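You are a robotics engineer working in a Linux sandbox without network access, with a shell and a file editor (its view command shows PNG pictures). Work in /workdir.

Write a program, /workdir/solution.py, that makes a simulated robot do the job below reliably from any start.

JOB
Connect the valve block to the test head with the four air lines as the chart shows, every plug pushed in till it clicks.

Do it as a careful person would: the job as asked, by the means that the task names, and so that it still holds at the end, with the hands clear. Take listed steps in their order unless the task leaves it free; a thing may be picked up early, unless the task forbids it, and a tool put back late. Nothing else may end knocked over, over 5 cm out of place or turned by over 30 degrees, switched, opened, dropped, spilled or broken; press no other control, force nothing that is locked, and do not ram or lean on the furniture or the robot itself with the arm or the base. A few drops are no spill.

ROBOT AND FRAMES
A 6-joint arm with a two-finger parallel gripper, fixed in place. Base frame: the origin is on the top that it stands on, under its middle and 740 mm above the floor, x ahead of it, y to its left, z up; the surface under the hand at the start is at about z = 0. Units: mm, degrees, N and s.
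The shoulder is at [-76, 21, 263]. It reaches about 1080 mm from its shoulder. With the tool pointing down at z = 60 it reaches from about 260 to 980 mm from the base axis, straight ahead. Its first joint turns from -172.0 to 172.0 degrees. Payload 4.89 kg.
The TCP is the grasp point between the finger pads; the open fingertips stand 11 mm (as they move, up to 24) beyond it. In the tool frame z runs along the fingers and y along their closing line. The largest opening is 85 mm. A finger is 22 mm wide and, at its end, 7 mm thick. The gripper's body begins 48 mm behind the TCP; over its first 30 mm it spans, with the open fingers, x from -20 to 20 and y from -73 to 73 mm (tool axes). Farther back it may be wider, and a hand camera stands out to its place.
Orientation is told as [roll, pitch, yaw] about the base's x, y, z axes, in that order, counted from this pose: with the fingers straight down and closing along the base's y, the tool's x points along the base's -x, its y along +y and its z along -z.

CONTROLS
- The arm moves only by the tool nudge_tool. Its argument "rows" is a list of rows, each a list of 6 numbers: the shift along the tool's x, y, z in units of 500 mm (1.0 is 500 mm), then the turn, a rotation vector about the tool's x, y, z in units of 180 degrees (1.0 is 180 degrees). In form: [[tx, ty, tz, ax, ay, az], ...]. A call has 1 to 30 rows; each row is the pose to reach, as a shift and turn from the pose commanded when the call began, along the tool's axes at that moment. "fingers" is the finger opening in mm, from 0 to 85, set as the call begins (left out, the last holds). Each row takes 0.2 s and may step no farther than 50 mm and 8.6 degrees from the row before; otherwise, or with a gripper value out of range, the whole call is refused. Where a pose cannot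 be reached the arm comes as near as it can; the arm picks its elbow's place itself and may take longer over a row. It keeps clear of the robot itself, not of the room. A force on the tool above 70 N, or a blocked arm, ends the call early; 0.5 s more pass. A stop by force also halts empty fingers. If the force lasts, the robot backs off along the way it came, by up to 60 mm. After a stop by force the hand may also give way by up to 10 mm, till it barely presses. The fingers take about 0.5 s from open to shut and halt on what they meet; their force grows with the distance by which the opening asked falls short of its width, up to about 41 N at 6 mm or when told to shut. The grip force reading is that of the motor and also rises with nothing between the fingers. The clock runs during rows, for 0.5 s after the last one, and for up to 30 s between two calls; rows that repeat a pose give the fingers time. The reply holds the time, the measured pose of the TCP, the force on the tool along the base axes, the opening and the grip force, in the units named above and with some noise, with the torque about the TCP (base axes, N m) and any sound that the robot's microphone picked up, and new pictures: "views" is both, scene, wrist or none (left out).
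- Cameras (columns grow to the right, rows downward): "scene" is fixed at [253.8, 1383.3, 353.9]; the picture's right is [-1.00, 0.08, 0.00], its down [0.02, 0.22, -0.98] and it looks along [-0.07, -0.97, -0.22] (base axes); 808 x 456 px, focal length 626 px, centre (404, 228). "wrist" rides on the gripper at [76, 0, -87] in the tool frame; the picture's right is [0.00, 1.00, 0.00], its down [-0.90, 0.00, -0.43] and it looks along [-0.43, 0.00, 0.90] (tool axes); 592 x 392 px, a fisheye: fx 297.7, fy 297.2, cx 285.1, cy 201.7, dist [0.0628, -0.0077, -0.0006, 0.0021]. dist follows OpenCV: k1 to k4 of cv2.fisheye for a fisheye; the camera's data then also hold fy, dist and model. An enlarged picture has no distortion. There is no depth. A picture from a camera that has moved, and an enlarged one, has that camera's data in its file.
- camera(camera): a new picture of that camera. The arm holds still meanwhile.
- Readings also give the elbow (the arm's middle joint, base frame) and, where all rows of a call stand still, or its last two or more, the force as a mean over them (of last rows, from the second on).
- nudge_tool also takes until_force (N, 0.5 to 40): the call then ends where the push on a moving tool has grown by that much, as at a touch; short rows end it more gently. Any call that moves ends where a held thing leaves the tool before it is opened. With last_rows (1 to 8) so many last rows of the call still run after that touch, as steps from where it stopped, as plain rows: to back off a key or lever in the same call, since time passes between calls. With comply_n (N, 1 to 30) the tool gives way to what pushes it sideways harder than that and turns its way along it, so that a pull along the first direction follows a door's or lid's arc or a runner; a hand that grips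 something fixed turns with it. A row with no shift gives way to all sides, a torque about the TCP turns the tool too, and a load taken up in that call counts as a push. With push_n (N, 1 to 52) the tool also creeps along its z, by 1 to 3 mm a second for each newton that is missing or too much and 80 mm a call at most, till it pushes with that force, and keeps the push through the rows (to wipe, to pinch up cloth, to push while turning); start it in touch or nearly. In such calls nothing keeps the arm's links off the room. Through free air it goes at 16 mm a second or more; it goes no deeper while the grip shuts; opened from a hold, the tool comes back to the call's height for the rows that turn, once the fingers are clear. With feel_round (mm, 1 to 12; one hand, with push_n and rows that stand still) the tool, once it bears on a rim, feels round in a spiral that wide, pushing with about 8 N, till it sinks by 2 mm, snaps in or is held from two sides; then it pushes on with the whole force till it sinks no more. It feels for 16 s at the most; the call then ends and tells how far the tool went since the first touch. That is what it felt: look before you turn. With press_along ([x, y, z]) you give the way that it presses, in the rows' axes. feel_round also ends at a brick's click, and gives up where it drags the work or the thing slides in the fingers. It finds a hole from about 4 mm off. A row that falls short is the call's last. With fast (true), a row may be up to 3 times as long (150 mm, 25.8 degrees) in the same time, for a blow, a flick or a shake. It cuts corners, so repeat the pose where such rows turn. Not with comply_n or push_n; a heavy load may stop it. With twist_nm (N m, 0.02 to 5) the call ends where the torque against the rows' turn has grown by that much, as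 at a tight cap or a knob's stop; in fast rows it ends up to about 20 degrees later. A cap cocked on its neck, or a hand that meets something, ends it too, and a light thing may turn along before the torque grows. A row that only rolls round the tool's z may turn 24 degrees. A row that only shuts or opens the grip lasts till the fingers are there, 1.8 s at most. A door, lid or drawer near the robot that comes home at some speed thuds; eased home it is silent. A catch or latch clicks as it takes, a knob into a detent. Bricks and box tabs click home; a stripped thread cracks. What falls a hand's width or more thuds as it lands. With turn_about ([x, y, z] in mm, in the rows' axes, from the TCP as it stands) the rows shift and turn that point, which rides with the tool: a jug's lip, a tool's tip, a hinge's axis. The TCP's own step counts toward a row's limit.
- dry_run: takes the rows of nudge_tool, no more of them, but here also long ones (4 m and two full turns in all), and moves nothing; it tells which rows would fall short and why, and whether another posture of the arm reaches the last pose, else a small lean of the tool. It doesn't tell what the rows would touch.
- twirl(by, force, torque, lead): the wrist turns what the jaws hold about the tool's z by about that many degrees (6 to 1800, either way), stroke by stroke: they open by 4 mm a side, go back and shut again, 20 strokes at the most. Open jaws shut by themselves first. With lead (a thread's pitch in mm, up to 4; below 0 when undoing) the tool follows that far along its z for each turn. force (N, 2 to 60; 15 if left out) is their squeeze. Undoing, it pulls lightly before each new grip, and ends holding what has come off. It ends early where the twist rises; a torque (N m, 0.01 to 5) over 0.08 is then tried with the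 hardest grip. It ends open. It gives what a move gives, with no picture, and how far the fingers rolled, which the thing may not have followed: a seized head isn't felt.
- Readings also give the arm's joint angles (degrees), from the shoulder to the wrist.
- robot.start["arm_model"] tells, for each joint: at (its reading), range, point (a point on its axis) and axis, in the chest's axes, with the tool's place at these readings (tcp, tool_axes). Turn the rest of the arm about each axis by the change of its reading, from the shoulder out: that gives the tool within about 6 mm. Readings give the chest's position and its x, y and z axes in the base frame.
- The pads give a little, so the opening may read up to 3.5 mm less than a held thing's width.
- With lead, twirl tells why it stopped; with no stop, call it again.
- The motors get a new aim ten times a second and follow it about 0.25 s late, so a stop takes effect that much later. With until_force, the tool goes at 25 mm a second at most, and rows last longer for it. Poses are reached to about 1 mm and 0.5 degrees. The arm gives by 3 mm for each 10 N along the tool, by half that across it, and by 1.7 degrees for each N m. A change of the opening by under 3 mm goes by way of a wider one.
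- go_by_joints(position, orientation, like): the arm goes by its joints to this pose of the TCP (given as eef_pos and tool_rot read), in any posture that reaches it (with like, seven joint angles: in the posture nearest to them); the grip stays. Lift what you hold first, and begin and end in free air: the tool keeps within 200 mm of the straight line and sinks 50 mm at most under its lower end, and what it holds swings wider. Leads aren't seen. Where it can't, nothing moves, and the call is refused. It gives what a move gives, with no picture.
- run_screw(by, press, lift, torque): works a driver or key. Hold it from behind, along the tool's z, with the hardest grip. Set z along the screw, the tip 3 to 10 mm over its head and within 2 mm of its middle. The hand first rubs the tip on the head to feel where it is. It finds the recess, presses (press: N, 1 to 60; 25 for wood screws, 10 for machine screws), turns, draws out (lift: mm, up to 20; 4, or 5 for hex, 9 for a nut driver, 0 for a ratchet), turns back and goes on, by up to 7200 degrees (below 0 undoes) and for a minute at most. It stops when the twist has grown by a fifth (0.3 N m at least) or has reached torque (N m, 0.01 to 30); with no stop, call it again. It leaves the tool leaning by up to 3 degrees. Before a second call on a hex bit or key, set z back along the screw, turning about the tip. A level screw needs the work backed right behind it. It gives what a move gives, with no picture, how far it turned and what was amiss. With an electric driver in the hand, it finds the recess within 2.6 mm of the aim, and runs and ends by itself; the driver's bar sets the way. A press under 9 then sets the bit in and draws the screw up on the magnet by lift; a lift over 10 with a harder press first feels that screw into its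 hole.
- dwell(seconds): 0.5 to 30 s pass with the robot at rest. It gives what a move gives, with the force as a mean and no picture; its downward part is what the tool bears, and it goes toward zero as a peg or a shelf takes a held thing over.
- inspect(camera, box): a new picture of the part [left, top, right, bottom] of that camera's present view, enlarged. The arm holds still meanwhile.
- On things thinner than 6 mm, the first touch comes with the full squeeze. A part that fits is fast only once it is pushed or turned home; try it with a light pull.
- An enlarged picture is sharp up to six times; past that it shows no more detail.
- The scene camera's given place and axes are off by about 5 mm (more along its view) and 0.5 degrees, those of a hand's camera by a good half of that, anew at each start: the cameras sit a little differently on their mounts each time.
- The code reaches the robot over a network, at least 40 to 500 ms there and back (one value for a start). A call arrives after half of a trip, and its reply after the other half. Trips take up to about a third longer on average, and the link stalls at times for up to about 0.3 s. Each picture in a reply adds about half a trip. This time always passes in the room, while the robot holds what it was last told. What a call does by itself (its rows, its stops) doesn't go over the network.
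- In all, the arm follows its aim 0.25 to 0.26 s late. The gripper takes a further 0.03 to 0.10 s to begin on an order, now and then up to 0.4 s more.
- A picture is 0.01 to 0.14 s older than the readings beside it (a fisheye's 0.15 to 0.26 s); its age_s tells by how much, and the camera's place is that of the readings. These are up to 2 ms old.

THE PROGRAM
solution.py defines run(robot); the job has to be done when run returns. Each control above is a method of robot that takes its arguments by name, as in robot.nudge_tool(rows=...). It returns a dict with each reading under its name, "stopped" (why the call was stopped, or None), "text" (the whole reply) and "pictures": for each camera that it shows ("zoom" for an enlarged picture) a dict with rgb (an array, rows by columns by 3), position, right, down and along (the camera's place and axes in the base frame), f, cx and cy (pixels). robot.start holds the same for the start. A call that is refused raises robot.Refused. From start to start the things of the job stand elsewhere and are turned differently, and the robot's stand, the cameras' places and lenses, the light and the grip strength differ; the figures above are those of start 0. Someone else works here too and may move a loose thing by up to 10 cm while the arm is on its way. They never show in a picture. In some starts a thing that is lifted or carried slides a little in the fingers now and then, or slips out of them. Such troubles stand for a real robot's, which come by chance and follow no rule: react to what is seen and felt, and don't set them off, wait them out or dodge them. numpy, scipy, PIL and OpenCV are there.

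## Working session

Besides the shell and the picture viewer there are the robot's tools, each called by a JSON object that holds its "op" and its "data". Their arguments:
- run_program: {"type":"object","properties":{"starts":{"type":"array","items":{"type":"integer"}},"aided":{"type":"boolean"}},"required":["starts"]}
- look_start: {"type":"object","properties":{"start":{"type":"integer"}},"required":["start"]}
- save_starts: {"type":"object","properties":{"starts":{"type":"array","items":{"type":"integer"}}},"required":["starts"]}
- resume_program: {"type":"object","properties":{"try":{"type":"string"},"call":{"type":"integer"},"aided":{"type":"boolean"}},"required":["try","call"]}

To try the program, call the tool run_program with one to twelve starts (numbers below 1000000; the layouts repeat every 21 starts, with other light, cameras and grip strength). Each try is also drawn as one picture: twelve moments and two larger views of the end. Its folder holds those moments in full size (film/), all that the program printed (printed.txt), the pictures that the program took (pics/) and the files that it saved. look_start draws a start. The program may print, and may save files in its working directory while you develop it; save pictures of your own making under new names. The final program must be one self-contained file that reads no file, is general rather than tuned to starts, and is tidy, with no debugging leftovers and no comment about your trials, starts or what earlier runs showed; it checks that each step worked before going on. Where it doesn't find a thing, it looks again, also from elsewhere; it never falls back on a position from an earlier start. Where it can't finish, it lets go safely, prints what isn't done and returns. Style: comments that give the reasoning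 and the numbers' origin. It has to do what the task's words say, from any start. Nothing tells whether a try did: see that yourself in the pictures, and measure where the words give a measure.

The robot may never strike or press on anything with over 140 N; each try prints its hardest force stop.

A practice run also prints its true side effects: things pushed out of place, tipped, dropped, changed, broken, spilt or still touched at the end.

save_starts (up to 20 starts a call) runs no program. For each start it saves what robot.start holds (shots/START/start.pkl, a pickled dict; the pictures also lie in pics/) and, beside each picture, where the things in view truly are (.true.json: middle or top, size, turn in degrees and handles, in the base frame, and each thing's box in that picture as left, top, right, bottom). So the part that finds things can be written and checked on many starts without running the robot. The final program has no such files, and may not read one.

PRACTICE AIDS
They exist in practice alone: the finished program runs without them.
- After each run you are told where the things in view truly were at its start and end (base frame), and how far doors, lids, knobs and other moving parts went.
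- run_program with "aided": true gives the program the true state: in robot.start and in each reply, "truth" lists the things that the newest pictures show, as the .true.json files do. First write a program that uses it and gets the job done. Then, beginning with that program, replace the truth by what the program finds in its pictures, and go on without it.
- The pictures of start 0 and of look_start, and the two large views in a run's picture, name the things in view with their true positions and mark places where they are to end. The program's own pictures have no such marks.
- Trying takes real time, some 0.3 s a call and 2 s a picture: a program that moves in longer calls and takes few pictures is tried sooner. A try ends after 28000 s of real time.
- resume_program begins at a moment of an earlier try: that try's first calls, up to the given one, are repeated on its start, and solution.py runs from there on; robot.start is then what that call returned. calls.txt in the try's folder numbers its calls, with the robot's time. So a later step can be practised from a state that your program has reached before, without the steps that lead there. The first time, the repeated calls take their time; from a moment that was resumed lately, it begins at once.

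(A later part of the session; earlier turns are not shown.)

```bash
cd /workdir && cat src/p6_grips.py
```

```text
# ---------------------------------------------------------------- where to grip

# Depths of a stem's tip in its port: lined up in front of it, and pushed home.
LINED_UP, HOME = -22.0, STEM_END - BODY_HALF
CARRY_HEIGHT = 75.0  # of a carried plug: over the lines that are plugged in
PLUG_WIDTH, HOSE_WIDTH, RELEASE = 2 * BODY_RADIUS, 2 * HOSE_RADIUS, 26.0


def at_depth(port, depth, lift=0.0, roll=0.0):
    """A plug in line with the port, its tip this far inside it."""
    return Plug(PORTS[port] + (depth - STEM_END) * Y + lift * Z, Y, roll=roll)


def in_mouth(plug, port):
    """Whether the plug's stem sticks in this port, home or not."""
    off = plug.middle + STEM_END * plug.axis - PORTS[port]
    return norm(off[::2]) < 10 and off[1] > -2 and plug.axis[1] > 0.8


def hold(reverse, lean, depth=6.0, front=BODY_HALF - 3.0):
    """The hand's pose in the frame of a plug.

    The fingers lean toward the stem, which keeps the hand off the blocks.  Their
    lowest corner is `depth` under the axis (1 mm over the table) and their foremost
    one `front` ahead of the middle (3 mm off the block, once the plug is home).  With
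    `reverse` the camera is over the stem rather than the hose; that takes a half turn
    off the last joint."""
    sin, cos = np.sin(np.radians(lean)), np.cos(np.radians(lean))
    p = np.array([front - TIP * sin - HALF_PAD * cos, 0, TIP * cos + HALF_PAD * abs(sin) - depth])
    return p, hand(180, -lean) if reverse else hand(0, lean)


def holding(plug, grip):
    frame = plug.frame
    return plug.middle + frame @ grip[0], frame @ grip[1]


def backed_off(pose, by):
    return pose[0] - by * pose[1][:, 2], pose[1]


def raised(pose, by):
    return pose[0] + by * Z, pose[1]


def finger_room(pose, balls, width):
    """The best (room, opening, sideways shift) for putting the fingers round a thing of
    this width among these balls.  What lies between the fingers would be gripped too."""
    p, R = pose
    local = (balls[:, :3] - p) @ R
    near = norm(local[:, :2]) < np.maximum(50, 45 - local[:, 2])
    choices = []
    for play, shift in ((6, 0), (4, 0), (4, 2), (4, -2), (2.5, 0), (2.5, 1), (2.5, -1)):
        opening = width + 2 * play
        boxes = hand_boxes(opening)
        boxes[:6:2, 2] = -opening / 2
        room = np.min(box_distance(local[near] - shift * Y, boxes) - balls[near, 3], initial=12.0)
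        choices.append((min(room, 2.0) + 0.25 * (play - abs(shift)), room, opening, shift))
    return max(choices)[1:]


def flat(points):
    """Places on the table as complex numbers; what hangs off its front is folded out."""
    return points[..., 0] + 1j * (points[..., 1] + np.minimum(points[..., 2], 0))


def against_blocks(points, before):
    """How deep places on the table (complex) have got into the blocks since they were at
    `before`, and the way out.  What was deep inside already lies on top of a block."""
    ways = np.array([-1, 1, -1j, 1j])
    sides = BLOCKS[[2, 6], :4] * (-1, 1, -1, 1) + HOSE_RADIUS
    out, earlier = ((p[..., None, None] * ways.conj()).real - sides for p in (points, before))
    side = earlier.argmax(-1)
    depth = -np.take_along_axis(out, side[..., None], -1)[..., 0] * ((out.max(-1) < 0) & (earlier.max(-1) > -15))
    return depth.sum(-1), (ways[side] * (depth > 0)).sum(-1)


def dragged(course, held, shifts, spins, tied, rest=0):
    """How a line moves if it is gripped at course[held] and shifted (complex) and turned,
    step by step, and then left to itself for `rest` steps.  `shifts` and `spins` have a
    row for each step and a column for each move to be tried; the result has 15 points
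    along the line for each of these.

    The hose is a springy rod that rubs on the table, except near the fingers, which lift
    it.  As measured on moved lines, its stiffness outweighs that friction over 140 mm,
    and slight bends stay.  It slides along the blocks.  Each step is the least sum of bending and rubbing, found by
    reweighted least squares; the result is good to about 15 mm."""
    n, moves = 15, shifts.shape[1]
    at, link = np.linspace(0, len(course) - 1, n), LINE_LENGTH / (n - 1)
    start, pivot = np.interp(at, np.arange(len(course)), flat(course)), flat(course[held])
    lengths, pinned = np.abs(np.diff(start)), np.argsort(np.abs(at - held))[:2]
    # The unknowns are the first point's x and y and the links' headings.
    x = np.tile([start[0].real, start[0].imag, *np.unwrap(np.angle(np.diff(start)))], (moves, 1))
    bend = np.diff(np.eye(n + 1)[2:], axis=0)
    spring = 140.0 ** 3 / link ** 2 * bend.T @ bend
    weight = np.array([2.5] + [1] * (n - 2) + [2.5])  # plugs are heavier than hose
    points, slid, bent = np.tile(start, (moves, 1)), np.full((moves, n), 8.0), np.full((moves, n - 2), 0.05)
    history = []
    for step in range(len(shifts) + rest):
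        aims, fixed, rubbing, before = points.copy(), np.zeros(n, bool), weight, x
        fixed[-2:] = tied
        if step < len(shifts):
            fixed[pinned] = True
            aims[:, pinned] = (pivot + shifts[step, :, None]
                               + np.outer(np.exp(1j * np.radians(spins[step])), start[pinned] - pivot))
            rubbing = weight * np.where(np.abs(at - held) < 14, 0.02, 1)
        for _ in range(3):
            links = lengths * np.exp(1j * x[:, 2:])
            slopes = np.concatenate([np.broadcast_to([1, 1j], (moves, n, 2)),
                                     1j * links[:, None] * np.tri(n, n - 1, -1)], 2)
            weighed = slopes.conj().swapaxes(1, 2) * np.where(fixed, 30.0, rubbing / slid)[:, None]
            sticking = (bend.T * (9000 / link / bent)[:, None]) @ bend
            depth, way = against_blocks(points, aims)
            outward = (way.conj()[..., None] * slopes).real.swapaxes(1, 2)
            pull = ((weighed @ (aims - points)[..., None]).real - spring @ x[..., None]
                    - sticking @ (x - before)[..., None] + 5 * outward @ depth[..., None])
            stiffness = (weighed @ slopes).real + spring + sticking + 5 * outward @ outward.swapaxes(1, 2)
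            x = x + np.linalg.solve(stiffness, pull)[..., 0]
            points = np.cumsum(np.column_stack([x[:, :2] @ (1, 1j), lengths * np.exp(1j * x[:, 2:])]), 1)
            slid, bent = np.maximum(np.abs(points - aims), 0.7), np.maximum(np.abs((x - before) @ bend.T), 0.01)
        history.append(points)
    history = np.array(history)
    return np.stack([history.real, history.imag, np.full(history.shape, BODY_RADIUS)], -1)


def front_of(points, xs):
    """At each of these x, the y of the foremost of these points near it; inf where there is none."""
    points = points.reshape(-1, 3)
    return np.where(np.abs(xs[:, None] - points[:, 0]) < 22, points[:, 1], np.inf).min(1)


@dataclasses.dataclass
class Task:
    """One end of a line and the port that it has to go into."""
    line: Line
    port: int
    plug: Plug  # None if it isn't seen
    course: np.ndarray  # of the line, from this end
    tied: bool  # whether the other end is plugged in

    def spin(self, axis):
        """The turn that lines up a plug with this axis.  Where it is nearly a half turn,
        it goes the way that leaves the line as a plain U."""
        usual = -30 if self.port < 4 else 30
        return usual + wrap(90 - heading_of(axis) - usual)

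    def shut_in(self):
        """Whether this end lies on the blocks, behind them, or so close in front of them that
        plugs in the ports would cover it."""
        return -45 < self.course[0, 0] < 395 and self.course[0, 1] > -50

    def outcome(self):
        """The shapes that the line takes on its way into the port."""
        shift = flat(at_depth(self.port, HOME).middle) - flat(self.course[0])
        spin = self.spin(self.course[0] - self.course[3] if self.plug is None else self.plug.axis)
        t = np.linspace(0, 1, 8)[1:]  # it is carried to 42 mm short of home, and goes in from there
        shifts, spins = np.append(t * (shift - 42j), [shift - 20j, shift]), np.append(t, [1, 1]) * spin
        return dragged(self.course, 0, shifts[:, None], spins[:, None], self.tied)[:, 0]


@dataclasses.dataclass
class Tow:
    """A way to bring a plug into the open."""
    thing: Plug  # what is gripped: a piece of hose, or the plug itself
    width: float
    balls: np.ndarray  # what lies round it
    lift: float
    shift: np.ndarray = None
    spin: float = 0.0
    score: float = 0.0  # 40 at best
    partial: bool = False  # whether a second tow will be needed


@dataclasses.dataclass
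class Pick:
    """A way to pick something up and take it somewhere."""
    grip: tuple  # the hand's pose in the frame of what it holds
    pose: tuple  # of the hand, as it grips
    opening: float
    room: float  # between the fingers and other lines
    path: list = None  # of the hand from there on


class Planner:
    def __init__(self, room):
        self.room, self.arm = room, room.arm
        self.grips = [self.grips_for(port) for port in range(8)]

    def fits(self, port, grip, roll):
        """Whether hand and wrist stay clear of the blocks on the way into this port, even
        if a plug that slides in the fingers lets them go 4 mm too far."""
        p, R = holding(at_depth(port, HOME, roll=roll), grip)
        body = hand_points(RELEASE)[hand_points(RELEASE)[:, 2] < -15]
        return (self.room.clearance(p, R, RELEASE) > 1 and self.room.distance(p + 4 * Y + body @ R.T).min() > 5
                and self.room.clearance(*backed_off((p, R), 45), RELEASE) > 5
                and all(self.room.clearance(*holding(at_depth(port, -30, lift, roll), grip), 14) > 5
                        for lift in (0, CARRY_HEIGHT - PORT_Z)))

    def grips_for(self, port):
        """(grip, roll) for this port, the most upright first: of either kind, the most
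        upright one that fits and one that leans 10 degrees more."""
        found = []
        for reverse, lean, roll in sorted(itertools.product((False, True), range(18, 43, 4), (0, 12, -12, 24, -24)),
                                          key=lambda c: 6 * c[0] + c[1] + 0.5 * abs(c[2])):
            leans = [other for kind, other, _ in found if kind == reverse]
            if (not leans or (len(leans) == 1 and lean >= leans[0] + 10)) and self.fits(port, hold(reverse, lean), roll):
                found.append((reverse, lean, roll))
        return [(hold(reverse, lean), roll) for reverse, lean, roll in found]

    def reach(self, thing, grip, balls, width, least):
        """The pick of a plug or a piece of hose with this grip; None if the hand can't get
        there, or if the fingers would have less than `least` room."""
        pose = holding(thing, grip)
        if self.arm.solve(*pose) is None:
            return None
        room, opening, shift = finger_room(pose, balls, width)
        over = over_table(*pose, 14)
        if room < least or over < -1.5:
            return None
        pose = raised((pose[0] + shift * pose[1][:, 1], pose[1]), max(0.5 - over, 0))
        if any(self.room.clearance(*at, opening) < 1.5 for at in (pose, backed_off(pose, 20), backed_off(pose, 45))):
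            return None
        return Pick(grip, pose, opening, room)

    def turnable(self, pick, end, spin):
        """Whether the joints let the hand go from the pick to the pose `end`, turning by `spin`."""
        return self.arm.joints_allow([pick.pose] + self.arm.route(raised(pick.pose, 25), end, 0, 0, spin))

    def carry(self, pick, colour, end, spin, lift):
        """The path that lifts what was picked and takes it to the hand's pose `end`."""
        p, R = pick.grip
        load = (np.array([[STEM_END, 0, 0], [0, 0, -BODY_RADIUS]]) - p) @ R
        for up in (raised(pick.pose, lift), raised(pick.pose, 25), backed_off(pick.pose, 35)):
            if min(self.room.clearance(*pose, 14) for pose in spaced([pick.pose, up], 12.0, 8.0)[1:]) < 4:
                continue
            for path in self.room.ways(up, end, 14, spin, (colour, load)):
                return [up] + path
        return None

    def to_port(self, task, plug, balls, least, with_path=True):
        """The ways to pick this plug up and line it up with its port."""
        port, spin = task.port, task.spin(plug.axis)
        for grip, roll in self.grips[port]:
            lined_up = holding(at_depth(port, LINED_UP, roll=roll), grip)
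            if in_mouth(plug, port):
                pick = self.reach(dataclasses.replace(plug, roll=roll), grip, balls, PLUG_WIDTH, least - 2)
                if pick is not None:
                    yield dataclasses.replace(pick, path=[(pick.pose[0] - 16 * Y, pick.pose[1]), lined_up])
                continue
            pick = self.reach(plug, grip, balls, PLUG_WIDTH, least)
            over = holding(at_depth(port, -30, CARRY_HEIGHT - PORT_Z, roll), grip)
            if pick is None or not self.turnable(pick, over, spin):
                continue
            if with_path:
                pick.path = self.carry(pick, task.line.colour, over, spin, max(CARRY_HEIGHT - plug.middle[2], 35))
                if pick.path is None:
                    continue
                pick.path += [raised(lined_up, 12), lined_up]
            yield pick

    def tow_picks(self, tow, least):
        """The ways to grip what is to be towed.  A plug in a crowd can also be held by either
        end of its body, or by its upper half: then the fingers stay over the hoses beside it."""
        upright, is_plug = -pitch_of(tow.thing.axis), tow.width == PLUG_WIDTH
        depth = 6.0 if is_plug or tow.thing.middle[2] > 18 else 3.0
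        choices = [(lean, depth, 8 * np.sin(np.radians(lean)), least)
                   for lean in dict.fromkeys((round(upright / 2), round(upright), 22, -22))]
        if is_plug:
            choices += [(0, 6.0, ahead, least) for ahead in (9, -9, 16, -16)]
            choices += [(0, 1.0, ahead, least - 2) for ahead in (0, 12, -12)]
        for (lean, depth, ahead, least), reverse in itertools.product(choices, (False, True)):
            grip = hold(reverse, lean, depth, HALF_PAD + ahead)
            pick = self.reach(tow.thing, grip, tow.balls, tow.width, least)
            if pick is not None:
                yield pick

    def to_drop(self, tow, picks, colour, with_path=True):
        """Those of the picks with which the thing can be put down again, just over other lines."""
        goal = Plug((tow.thing.middle + tow.shift) * (1, 1, 0) + 19 * Z, direction(heading_of(tow.thing.axis) + tow.spin))
        for pick in picks:
            down = holding(goal, pick.grip)
            over = raised(down, max(22, 0.6 * tow.lift))
            if (self.room.clearance(*down, RELEASE) < 8 or finger_room(down, self.room.balls(but=colour), 14)[0] < 0
                    or not self.turnable(pick, over, tow.spin)):
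                continue
            path = self.carry(pick, colour, over, tow.spin, tow.lift) if with_path else []
            if path is not None:
                yield dataclasses.replace(pick, path=path + [down])

    def openness(self, places, others=()):
        """How far plugs at these places are from the nearest thing that hinders a grip:
        the hand's half width from the blocks, the table's edges, the ends of the arm's
        reach, other lines.  More than 40 mm is of no further use."""
        x, y = places[..., 0], places[..., 1]
        radius = norm((places - self.arm.from_base(self.arm.kinematics.shoulder))[..., :2])
        d = [self.room.distance(places + 90 * Z) - 55, self.room.distance(places + 150 * Z) - 55,
             self.room.distance(places) - 25, y - TABLE_FRONT - 10, x - TABLE_LEFT - 20,
             0.3 * np.abs(x - 175) - y - 40, radius - 290, 900 - radius]
        if len(others):
            d.append(cKDTree(others[:, :2]).query(places[..., :2])[0])
        return np.minimum(np.min(d, 0), 40)

    def tow_spots(self, task, least):
        """(place along the course, tow, picks) for the three spots nearest to the plug
        where the line can be gripped, and for the farthest one."""
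        line, course, spots = task.line, task.course, []
        others, whole = self.room.balls(but=line.colour), line.balls()
        for k in (0, *range(5, 45, 2)) if task.tied else (0, *range(5, 52, 2), len(course) - 1):
            if 0 < k < len(course) - 1:
                thing, width = line.piece(course[k]), HOSE_WIDTH
                own = whole[norm(whole[:, :3] - course[k - 4:k + 5, None]).min(0) > 9]
            else:
                thing, width = next((plug for plug in line.plugs if norm(plug.middle - course[k]) < 1), None), PLUG_WIDTH
                own = line.balls(but=thing)
            if thing is None or abs(pitch_of(thing.axis)) > 60 or (spots and k < spots[-1][0] + 4):
                continue
            # An end that lies over the blocks or hangs off the table needs more lift.
            top = course[:k + 1 if task.tied else None, 2]
            lift = max(35 if top.min() > -5 else 100, top.max() + 30 - thing.middle[2])
            tow = Tow(thing, width, np.concatenate([others, own]), lift)
            picks = list(self.tow_picks(tow, least))
            if picks:
                spots.append((k, tow, picks))
        return spots[:3] + spots[3:][-1:]

    def tows(self, task, least, price):
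        """(tow, pick) for moves that promise to leave the plug where it can be picked, the
        best first.  price(shapes) is taken off the score of a move with these shapes."""
        course, colour = task.course, task.line.colour
        others = self.room.balls(but=colour)
        moves = np.array([(length, heading, spin) for length in (0, 45, 80, 125, 180, 250, 320)
                          for heading in range(0, 360, 20 if length else 360) for spin in (0, -30, 30, -60, 60)][1:])
        options = []
        for k, tow, picks in self.tow_spots(task, least):
            shifts = np.array([length * direction(heading) for length, heading, _ in moves])
            goals = (tow.thing.middle + shifts) * (1, 1, 0) + BODY_RADIUS * Z
            fine = (self.openness(goals) > -10) & (goals[:, 1] > np.clip(course[k, 1], TABLE_FRONT + 30, TABLE_FRONT + 70))
            if task.tied:  # the plug and the bend behind it take up some of the length
                fine &= norm(goals - course[-1] + 50 * Y) < LINE_LENGTH - 10 * k - 85
            if not fine.any():
                continue
            shifts, spins = shifts[fine], moves[fine, 2]
            t = np.linspace(0, 1, 8)[1:, None]
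            shapes = dragged(course, k, t * (shifts @ (1, 1j, 0)), t * spins, task.tied, 2)
            after = shapes[-1]
            # A free plug is best; a free piece of hose near it at least allows a better tow.
            gain = (self.openness(after, others) - np.append(0, 30 + 4 * np.arange(14))).max(1)
            # The line pushes others ahead of it, and one that falls off the table is lost.
            # The farther a part moves, the less certain is where it ends.
            doubt = 0.25 * np.abs(flat(after) - flat(shapes[0]))
            edge = np.minimum(shapes[-3:, ..., 1].min(0) - TABLE_FRONT - 10, after[..., 0] - TABLE_LEFT) - doubt
            risk = 0.2 * np.maximum(25 - edge, 0).sum(1)
            inside = self.room.distance(shapes[::2, :, :-2]) < -2  # a hose that is bent round a block may snag
            risk += 10 * (inside.any(0) & ~inside[0]).sum(1)
            if not task.tied:  # the other plug has to be gripped too
                risk += 0.4 * np.maximum(self.openness(course[-1]) - self.openness(after[:, -1]), 0)
            if k > 8 and len(others):  # a plug that trails over the table catches on hoses
                risk += 3 * (cKDTree(others[:, :2]).query(shapes[1:, :, 0, :2])[0] < 15).sum(0)
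            hanging = np.flatnonzero((course[:k + 1, 2] < -8) & (course[0, 2] < -30))
            if len(hanging):  # only the length that is pulled in over the edge comes up
                risk += np.maximum(10 * k + 30 - norm(goals[fine] - course[hanging[-1]]), 0)
            score = gain - risk - 0.4 * k - 0.05 * norm(shifts) - 0.1 * np.abs(spins)
            options += [(dataclasses.replace(tow, shift=shifts[j], spin=spins[j], score=score[j] - price(shapes[:, j])),
                         picks, after[j]) for j in np.argsort(-score)[:25]]
        while options:
            tow, picks, after = options.pop(np.argmax([option[0].score for option in options]))
            plug = Plug(after[0], unit(after[0] - after[1]))
            if tow.partial or any(self.to_port(task, plug, others, 1.0, False)):
                for pick in itertools.islice(self.to_drop(tow, picks, colour, False), 1):
                    tow.after, tow.sure = after, not tow.partial  # DEV
                    yield tow, pick
            else:
                options.append((dataclasses.replace(tow, score=tow.score - 25, partial=True), picks, after))
```

```bash
cd /workdir && cat src/p7_job.py
```

```text
# ---------------------------------------------------------------- the job

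PORT_NAMES = ([f"valve port {k}" for k in range(1, 5)]
              + [f"the head's {place} port" for place in ("first", "second", "third", "fourth")])
# Camera places and aims that show the bench in front of the blocks and behind them,
# and others for a line that those don't show.
SURVEY = (((-40, -250, 380), (-40, -100, 0)), ((150, 20, 400), (150, -10, 0)), ((340, -250, 380), (340, -100, 0)))
FARTHER = (((400, -420, 330), (480, -200, 0)), ((100, -400, 330), (100, -250, 0)),
           ((-200, -300, 330), (-280, -150, 0)), ((200, 170, 380), (200, 170, 0)))
# A port draws in a stem that is up to 1.6 mm off.  The fingers centre a plug sideways,
# so after a miss its height is the first thing to doubt.  Offsets (x, z) to try:
SEARCH = ((0, 0), (0, -2.2), (0, 2.2), (-2.2, 0), (2.2, 0), (0, -4.4), (0, 4.4), (-2, -2.2), (2, -2.2), (-2, 2.2), (2, 2.2))
MOST_STEPS = 60


class Job:
    def __init__(self, robot):
        self.arm = Arm(robot)
        self.room = Room(self.arm)
        self.planner = None
        self.wiring = {}  # colour: (valve port, head port)
        self.seated = set()  # ports whose plug has clicked and is still home
        self.lines = {}
        self.efforts = [0] * 8  # steps taken for each port
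        self.misses = [0] * 8  # failed grips and pushes since its line was last moved
        self.idle = 0  # rounds in a row in which nothing could be gripped
        self.random = np.random.default_rng(0)

    def prepare(self):
        bench = find_bench(self.arm)
        if bench is None:
            raise Trouble("the ports aren't in the fixed camera's view")
        self.arm.unfold()
        labels = measure_bench(self.arm, self.room, bench)
        self.wiring = read_chart(self.arm, self.room, labels)
        self.planner = Planner(self.room)

    # ---- looking

    def sight(self, places, target, headings):
        view = self.room.look_from(places, target, headings)
        return [] if view is None else [Sight(view, self.room, self.arm.pose, 85)]

    def sights_of(self, target, headings):
        """Two views from near by, far enough apart to tell heights."""
        sights, ahead, side = [], direction(headings[0]), direction(headings[0] + 90)
        side = side * np.sign((self.arm.p - target) @ side + 1e-6)
        for sign in (1, -1):
            places = [target + height * (Z + sign * across * side - back * ahead) for height in (190, 260, 340)
                      for across, back in ((0.3, 0.15), (0.05, 0.15), (0.55, 0.15), (0.3, 0.6), (-0.2, 0.6))]
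            places = [p for p in places if all(norm(unit(p - target) - unit(s.view.pos - target)) > 0.33 for s in sights)]
            sights += self.sight(places, target, headings)
        return sights

    def ends(self, line):
        """The line's known ends as (place, plug): those that are plugged in first, with no
        plug, then the loose plugs.  Failing these, the farthest point of its hose."""
        homes = [at_depth(port, HOME).middle for port in self.wiring[line.colour] if port in self.seated]
        plugs = [plug for plug in line.plugs if all(norm(plug.middle - home) > 20 for home in homes)]
        ends = [(home, None) for home in homes] + [(plug.middle, plug) for plug in plugs]
        return ends or [(line.points[norm(line.points - line.points.mean(0)).argmax()], None)]

    def survey(self):
        """Find all lines.  Where a plug is missing, look at the place where its hose ends."""
        sights = []
        for stations in (SURVEY[::1 if self.arm.p[0] < 150 else -1], FARTHER):
            for place, target in stations:
                place = place + self.random.uniform(-20, 20, 3)  # what one survey misses, the next may see
                sights += self.sight(self.room.around(place), target, (90, 270))
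            self.note_lines([Line(sights, colour, self.room) for colour in COLOURS])
            if len(self.lines) == 4:
                break
        for colour, line in list(self.lines.items()):
            ends = self.ends(line)
            if len(ends) == 1:
                end = line.course(ends[0][0])[-2]
                more = self.sights_of(np.append(end[:2], max(end[2], 0)), (90, 270, 180, 0))
                self.note_lines([Line(sights + more, colour, self.room)])

    def note_lines(self, lines):
        self.lines.update({line.colour: line for line in lines})
        self.lines = {colour: line for colour, line in self.lines.items() if len(line.points)}
        self.room.lines = {colour: line.balls() for colour, line in self.lines.items()}

    def look_closely(self, colour, thing, width, balls, heading):
        """A plug or a piece of hose measured from near by, and what lies round it; None if
        it isn't there any more."""
        sights = self.sights_of(thing.middle, (heading, heading + 40, heading - 40))
        if len(sights) < 2:
            return None
        close = {c: Line(sights, c, self.room, near=thing.middle) for c in COLOURS}
        if width == PLUG_WIDTH:
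            found = next((plug for plug in close[colour].plugs if norm(plug.middle - thing.middle) < 15), None)
        else:
            line = close.pop(colour)
            still_there = np.any(norm(line.points - thing.middle) < 4)
            found = line.piece(thing.middle) or (thing if still_there else None)
        if found is None:
            return None
        if width == HOSE_WIDTH:
            found.axis *= np.sign(found.axis @ thing.axis)
        # Two views can't tell the height of a hose that runs the way the camera has moved,
        # so what seems to be in the air counts only if the survey showed it too.
        near = np.concatenate([line.balls(but=found) for line in close.values()])
        near = near[(near[:, 2] < 15) | (cKDTree(balls[:, :3]).query(near[:, :3])[0] < 6)]
        # What the survey showed still counts, less its error of about 2 mm.
        return found, np.concatenate([balls - (0, 0, 0, 2), near])

    def check_ports(self):
        """Look at the plugs that have clicked, and strike off any that are no longer home."""
        self.arm.heard.clear()
        for block in (range(4), range(4, 8)):
            doubtful = self.seated.intersection(block)
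            for headings in ((90, 60, 120), (140, 40, 180)):
                sights = self.sights_of(PORTS[block].mean(0) - 30 * Y, headings) if doubtful else []
                for colour, ports in self.wiring.items():
                    for port in doubtful.intersection(ports):
                        home = at_depth(port, HOME)
                        plug = fit_plug(sights, colour, home.middle, home.axis)
                        seen = plug is not None and plug.misfit < 0.3
                        empty = any(ring_near(sight.view, PORTS[port], X) is not None for sight in sights)
                        # Pictures tell a plug's depth to about a mm; one that is loose stands 3 mm out or more.
                        if home.middle[1] - plug.middle[1] > 3 if seen else empty:
                            print(f"the {colour} plug has come out of {PORT_NAMES[port]}")
                            self.seated.remove(port)
                        if seen or empty:
                            doubtful.remove(port)

    # ---- choosing

    def balls_round(self, task):
        return np.concatenate([self.room.balls(but=task.line.colour), task.line.balls(but=task.plug)])

    def least_room(self, task):
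        """Fingers that brush a hose push it aside.  After a miss they are given more room,
        and when nothing else can be done, less."""
        return -0.5 + 1.5 * min(self.misses[task.port], 2) - 2.0 * self.idle

    def rough_pick(self, task):
        """A pick that looks possible in the survey's pictures, or None."""
        if task.plug is None or self.misses[task.port] >= 3:
            return None
        return next(self.planner.to_port(task, task.plug, self.balls_round(task), self.least_room(task) - 1, False), None)

    def loose_lines(self, but):
        return [line for colour, line in self.lines.items()
                if line is not but and not self.seated.issuperset(self.wiring[colour])]

    def jostling(self, task, shapes):
        """How much the other loose lines are upset if this one takes these shapes in turn."""
        harm = 0.0
        for other in self.loose_lines(but=task.line):
            # A line that lies in front is pushed toward the edge, unless this one rides over it.
            lying = other.points[other.points[:, 2] < 12]
            before, after = (front_of(points, lying[:, 0]) for points in (task.course, shapes))
            pushed = (lying[:, 1] < before + 3) & (before < np.inf) & (after - HOSE_WIDTH < lying[:, 1])
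            push = 0.2 * (lying[pushed, 1] - after[pushed]) + 2 * np.maximum(TABLE_FRONT + 90 - after[pushed], 0)
            harm += push.max(initial=0) * (0.2 if task.line.lies_on(other) else 1)
            # A line that lies on this one is dragged along.
            under = [norm(shapes[0] - place).argmin() for place in other.lies_on(task.line)]
            harm += 0.3 * norm(shapes[:, under] - shapes[0, under]).max(initial=0)
            # A plug under a hose can't be gripped.
            harm += sum(20 for plug in other.plugs if plug.middle[2] < 25 and norm(shapes[-1] - plug.middle).min() < 30)
        return harm

    def tows(self, task):
        """The ways to tow this end.  The more steps it has taken already, the more freely they are chosen."""
        freedom = 6.0 * max(self.efforts[task.port] - 1, 0)
        return self.planner.tows(task, self.least_room(task) + 0.5,
                                 lambda shapes: 0.5 * self.jostling(task, shapes) - freedom * self.random.random())

    def harm(self, task):
        """What doing this task and then the line's other end would make harder, in the units of `tasks`."""
        shapes, harm = task.outcome(), 0.0
        if not task.tied:
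            # A hose that is pushed along bows out, and the other end has to be gripped next.
            room = min(task.course[:, 1].min(), TABLE_FRONT + 50)
            harm += 4 * max(room - shapes[..., 1].min(), 0)
            course = ndimage.zoom(shapes[-1, ::-1], (56 / 15, 1), order=1)
            harm += 0.8 * (40 - self.planner.openness(course[:1], self.room.balls(but=task.line.colour))[0])
            second = Task(task.line, sum(self.wiring[task.line.colour]) - task.port, None, course, True)
            shapes = np.concatenate([shapes, second.outcome()[:, ::-1]])
        return harm + self.jostling(task, shapes)

    def tasks(self):
        """What could be done next, the cheapest first.

        A line that is plugged in at both ends makes a U that reaches to the table's front
        edge and pushes loose lines off it.  So the lines are taken from the front to the
        back, each at both ends before the next, unless that does more harm.  Before that,
        plugs are brought out of places where they would be shut in, upper lines first."""
        tasks = []
        for colour, line in self.lines.items():
            ports = [port for port in self.wiring[colour] if port not in self.seated]
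            ends = self.ends(line)[:2]
            course = line.course(*(place for place, _ in ends))
            sides = [(ends[1][1] if len(ends) == 2 else None, course[::-1]), (ends[0][1], course)][:len(ports)]
            # The left end goes to the valve block; of a line that is bent to a U already,
            # the end that is on the left once the U faces the ports.
            bend = np.degrees(np.diff(np.unwrap(np.angle(np.diff(flat(course[::5]))))).sum())
            sides.sort(key=lambda side: (abs(bend) > 130 and (side[1] is course) != (bend > 0),
                                         2 * side[1][0, 0] - side[1][5, 0]))
            for port, (plug, course) in zip(ports, sides):
                task = Task(line, port, plug, course, len(ports) == 1)
                cost = self.harm(task) + 0.3 * np.median(course[:, 1]) - 40 * task.tied
                if task.shut_in():
                    cost = 50 * any(other.lies_on(line) for other in self.loose_lines(but=line)) - 240
                cost -= 1.5 * np.clip(TABLE_FRONT + 70 - course[:, 1].min(), 0, 60)
                tasks.append((cost + 30 * self.efforts[port], task))
        # A tow adds to the cost, the more the poorer it is.  It takes long to plan,
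        # so that is done only for tasks that could still come first.
        priced = []
        for cost, task in sorted(tasks, key=lambda pair: pair[0]):
            if self.rough_pick(task) is None:
                cost += 40
                if all(cost < other for other, _ in priced):
                    cost += 2 * max(20 - next((tow.score for tow, _ in self.tows(task)), -100), 0)
            priced.append((cost, task))
        self.dev_costs = priced  # DEV
        return [task for _, task in sorted(priced, key=lambda pair: pair[0])]

    # ---- handling

    def grip(self, picks, width):
        """Grip by the first of these picks that the arm can get to.  Returns the pick; False
        if the fingers don't get hold of a thing this wide; None if the arm gets to none."""
        arm = self.arm
        for pick in picks:
            way = self.room.way_to(backed_off(pick.pose, 35), pick.opening)
            if way is None or not arm.robot_allows(way + [pick.pose] + pick.path):
                continue
            if arm.follow(way, fingers=pick.opening) and arm.go(*backed_off(pick.pose, 17)):
                arm.feel([pick.pose], 5, 5.0)
                if norm(arm.p - pick.pose[0]) < 2.5:
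                    arm.go(fingers=0, hold=2)
                    if self.holds(width):
                        return pick
            self.let_go(pick.opening)
            return False
        return None

    def holds(self, width):
        return width - 3.5 < self.arm.gap < width + 1.5

    def let_go(self, opening=RELEASE):
        self.arm.go(fingers=max(opening, self.arm.gap), hold=2)
        self.arm.go(*backed_off(self.arm.pose, 45))

    def tip_in_hand(self, colour, plug, port):
        """The place of the held plug's tip in the tool's axes, from a picture of it in front
        of its port; `plug` tells how it was gripped.  None if no plug of this colour is there."""
        arm = self.arm
        view = arm.look()
        held = Plug(arm.p + arm.R @ plug.middle, arm.R @ plug.axis)
        pixels = view.project([held.middle - 25 * Y, PORTS[port], held.middle + 12 * X, held.middle - 12 * X])
        seen = slip_seen(arm.view(arm.zoom("wrist", arm.picture, pixels, 12, 100)), colour, held)
        if seen is None:
            return None
        # The shaded edge reads 0.9 mm short, give or take 0.6.  A plug slides along its
        # axis (some 4 mm) more readily than it sits too high or low (1.5 mm).
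        slip, across = seen[0] + 0.9, seen[1]
        share = across * (0, 4.0 ** 2, 1.5 ** 2)
        return plug.middle + STEM_END * plug.axis + (abs(slip) > 1.5) * slip * share / (share @ across) @ arm.R

    def push_in(self, port, tip, R):
        """Push the held plug into its port; True once it has clicked.  `tip` is its tip in
        the tool's axes, R the hand's orientation."""
        arm = self.arm

        def place(depth):
            return PORTS[port] + aside + depth * Y - R @ tip

        def depth():
            return (arm.p + arm.R @ tip)[1]

        def push(force):
            """The arm gives by about 3 mm, so it aims that much beyond home."""
            heard = len(arm.heard)
            arm.go(place(HOME + 4), R, step=1.0, until_force=force, hold=2)
            return any("snap" in sound for sound in arm.heard[heard:])

        aside = np.zeros(3)
        arm.go(place(-9), R)
        for x, z in SEARCH:
            aside = x * X + z * Z
            if not (arm.go(place(-3), R, step=10.0) and self.holds(PLUG_WIDTH)):
                break
            # The latch takes 9 to 13 N; over 20 N the plug slides in the fingers.
            for force in (13, 20, 20):
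                before = depth()
                if push(force):
                    return True
                if depth() < 2 or (force == 20 and depth() < before + 1.5):
                    break
            if depth() > 7:  # it has slid back, and the fingers meet the block first: take it farther back
                arm.go(arm.p - 1.0 * Y, R)
                arm.go(fingers=PLUG_WIDTH + 5, hold=2)
                arm.go(arm.p - 5 * Y, R)
                arm.go(fingers=0, hold=2)
                if self.holds(PLUG_WIDTH) and push(20):
                    return True
                break
            arm.go(place(-5), R, step=5.0)
        arm.go(place(LINED_UP), R, step=10.0)
        return False

    def connect(self, task):
        """Pick the plug up and push it in; None if it turns out that it can't be gripped."""
        arm, colour, port = self.arm, task.line.colour, task.port
        pick = self.rough_pick(task)
        if pick is None:
            return None
        seen = self.look_closely(colour, task.plug, PLUG_WIDTH, self.balls_round(task), hand_angles(pick.pose[1])[0])
        pick = seen and self.grip(self.planner.to_port(task, *seen, self.least_room(task)), PLUG_WIDTH)
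        if not pick:
            return None if seen and pick is None else False
        # The fingers centre the plug between them.
        plug = Plug((seen[0].middle - arm.p) @ arm.R * (1, 0, 1), unit(seen[0].axis @ arm.R * (1, 0, 1)))
        if arm.follow(pick.path, step=20.0):
            tip = self.tip_in_hand(colour, plug, port)
            if tip is not None and self.push_in(port, tip, pick.path[-1][1]):
                self.seated.add(port)
                print(f"the {colour} plug has clicked into {PORT_NAMES[port]}")
            elif self.holds(PLUG_WIDTH):  # let go here, the hose would spring away
                arm.follow(pick.path[::-1] + [raised(pick.pose, 10)], step=20.0)
        self.let_go()
        return port in self.seated

    def tow(self, task):
        """Bring a plug into the open; None if no way is found."""
        colour, least, tried = task.line.colour, self.least_room(task), []
        for tow, pick in self.tows(task):
            if len(tried) >= 3:
                break
            if any(tow.thing is thing for thing in tried) or not any(self.planner.to_drop(tow, [pick], colour)):
                continue
            tried.append(tow.thing)
            seen = self.look_closely(colour, tow.thing, tow.width, tow.balls, hand_angles(pick.pose[1])[0])
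            if seen is None:
                continue
            self.dev_tow(task, tow)  # DEV
            tow = dataclasses.replace(tow, thing=seen[0], balls=seen[1])
            pick = self.grip(self.planner.to_drop(tow, self.planner.tow_picks(tow, least), colour), tow.width)
            if pick:
                # Seated plugs come out at 9 N, so the tow ends where the hose snags.
                if not self.arm.feel(pick.path, 9, 20.0) and self.holds(tow.width):
                    self.arm.feel([raised(pick.pose, 12)], 9, 20.0)
                self.let_go(pick.opening)
                print(f"the {colour} line has been moved to free its plug")
            if pick is not None:
                return bool(pick)
        return None

    def step(self):
        """Work on the most pressing task that can be worked on; False if there is none."""
        for task in self.tasks():
            done = self.connect(task)
            if done is None:
                done = self.tow(task)
                if done:
                    self.misses[task.port] = 0
            self.efforts[task.port] += 1
            self.misses[task.port] += done is False
            if done is not None:
                return True
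        return False

    def work(self):
        for _ in range(MOST_STEPS):
            # A plug that comes out pops.
            if len(self.seated) == 8 or any("pop" in sound for sound in self.arm.heard):
                self.check_ports()
            if len(self.seated) == 8:
                return
            self.survey()
            if any(len(self.ends(line)) > 2 for line in self.lines.values()):
                self.check_ports()
            self.idle = 0 if self.step() else self.idle + 1
            if self.idle >= 5:
                raise Trouble("no plug is left that can be gripped")
        raise Trouble("too many steps have failed")

    def withdraw(self):
        """Let go of whatever is held, and leave the hand high over the bench."""
        if self.arm.gap < RELEASE:
            self.let_go()
        if self.arm.p[2] < 150:
            self.arm.go(self.arm.p + (150 - self.arm.p[2]) * Z)

    def report(self):
        if not self.wiring:
            print("not done: no line is connected")
        for colour, ports in self.wiring.items():
            for port in set(ports) - self.seated:
                print(f"not done: the {colour} line isn't in {PORT_NAMES[port]}")
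        if len(self.seated) == 8:
            print("all four lines are connected as the chart shows")


def run(robot):
    job = Job(robot)
    try:
        job.prepare()
        job.work()
    except (Trouble, robot.Refused) as trouble:
        print(f"stopped: {trouble}")
    job.withdraw()
    job.report()
```

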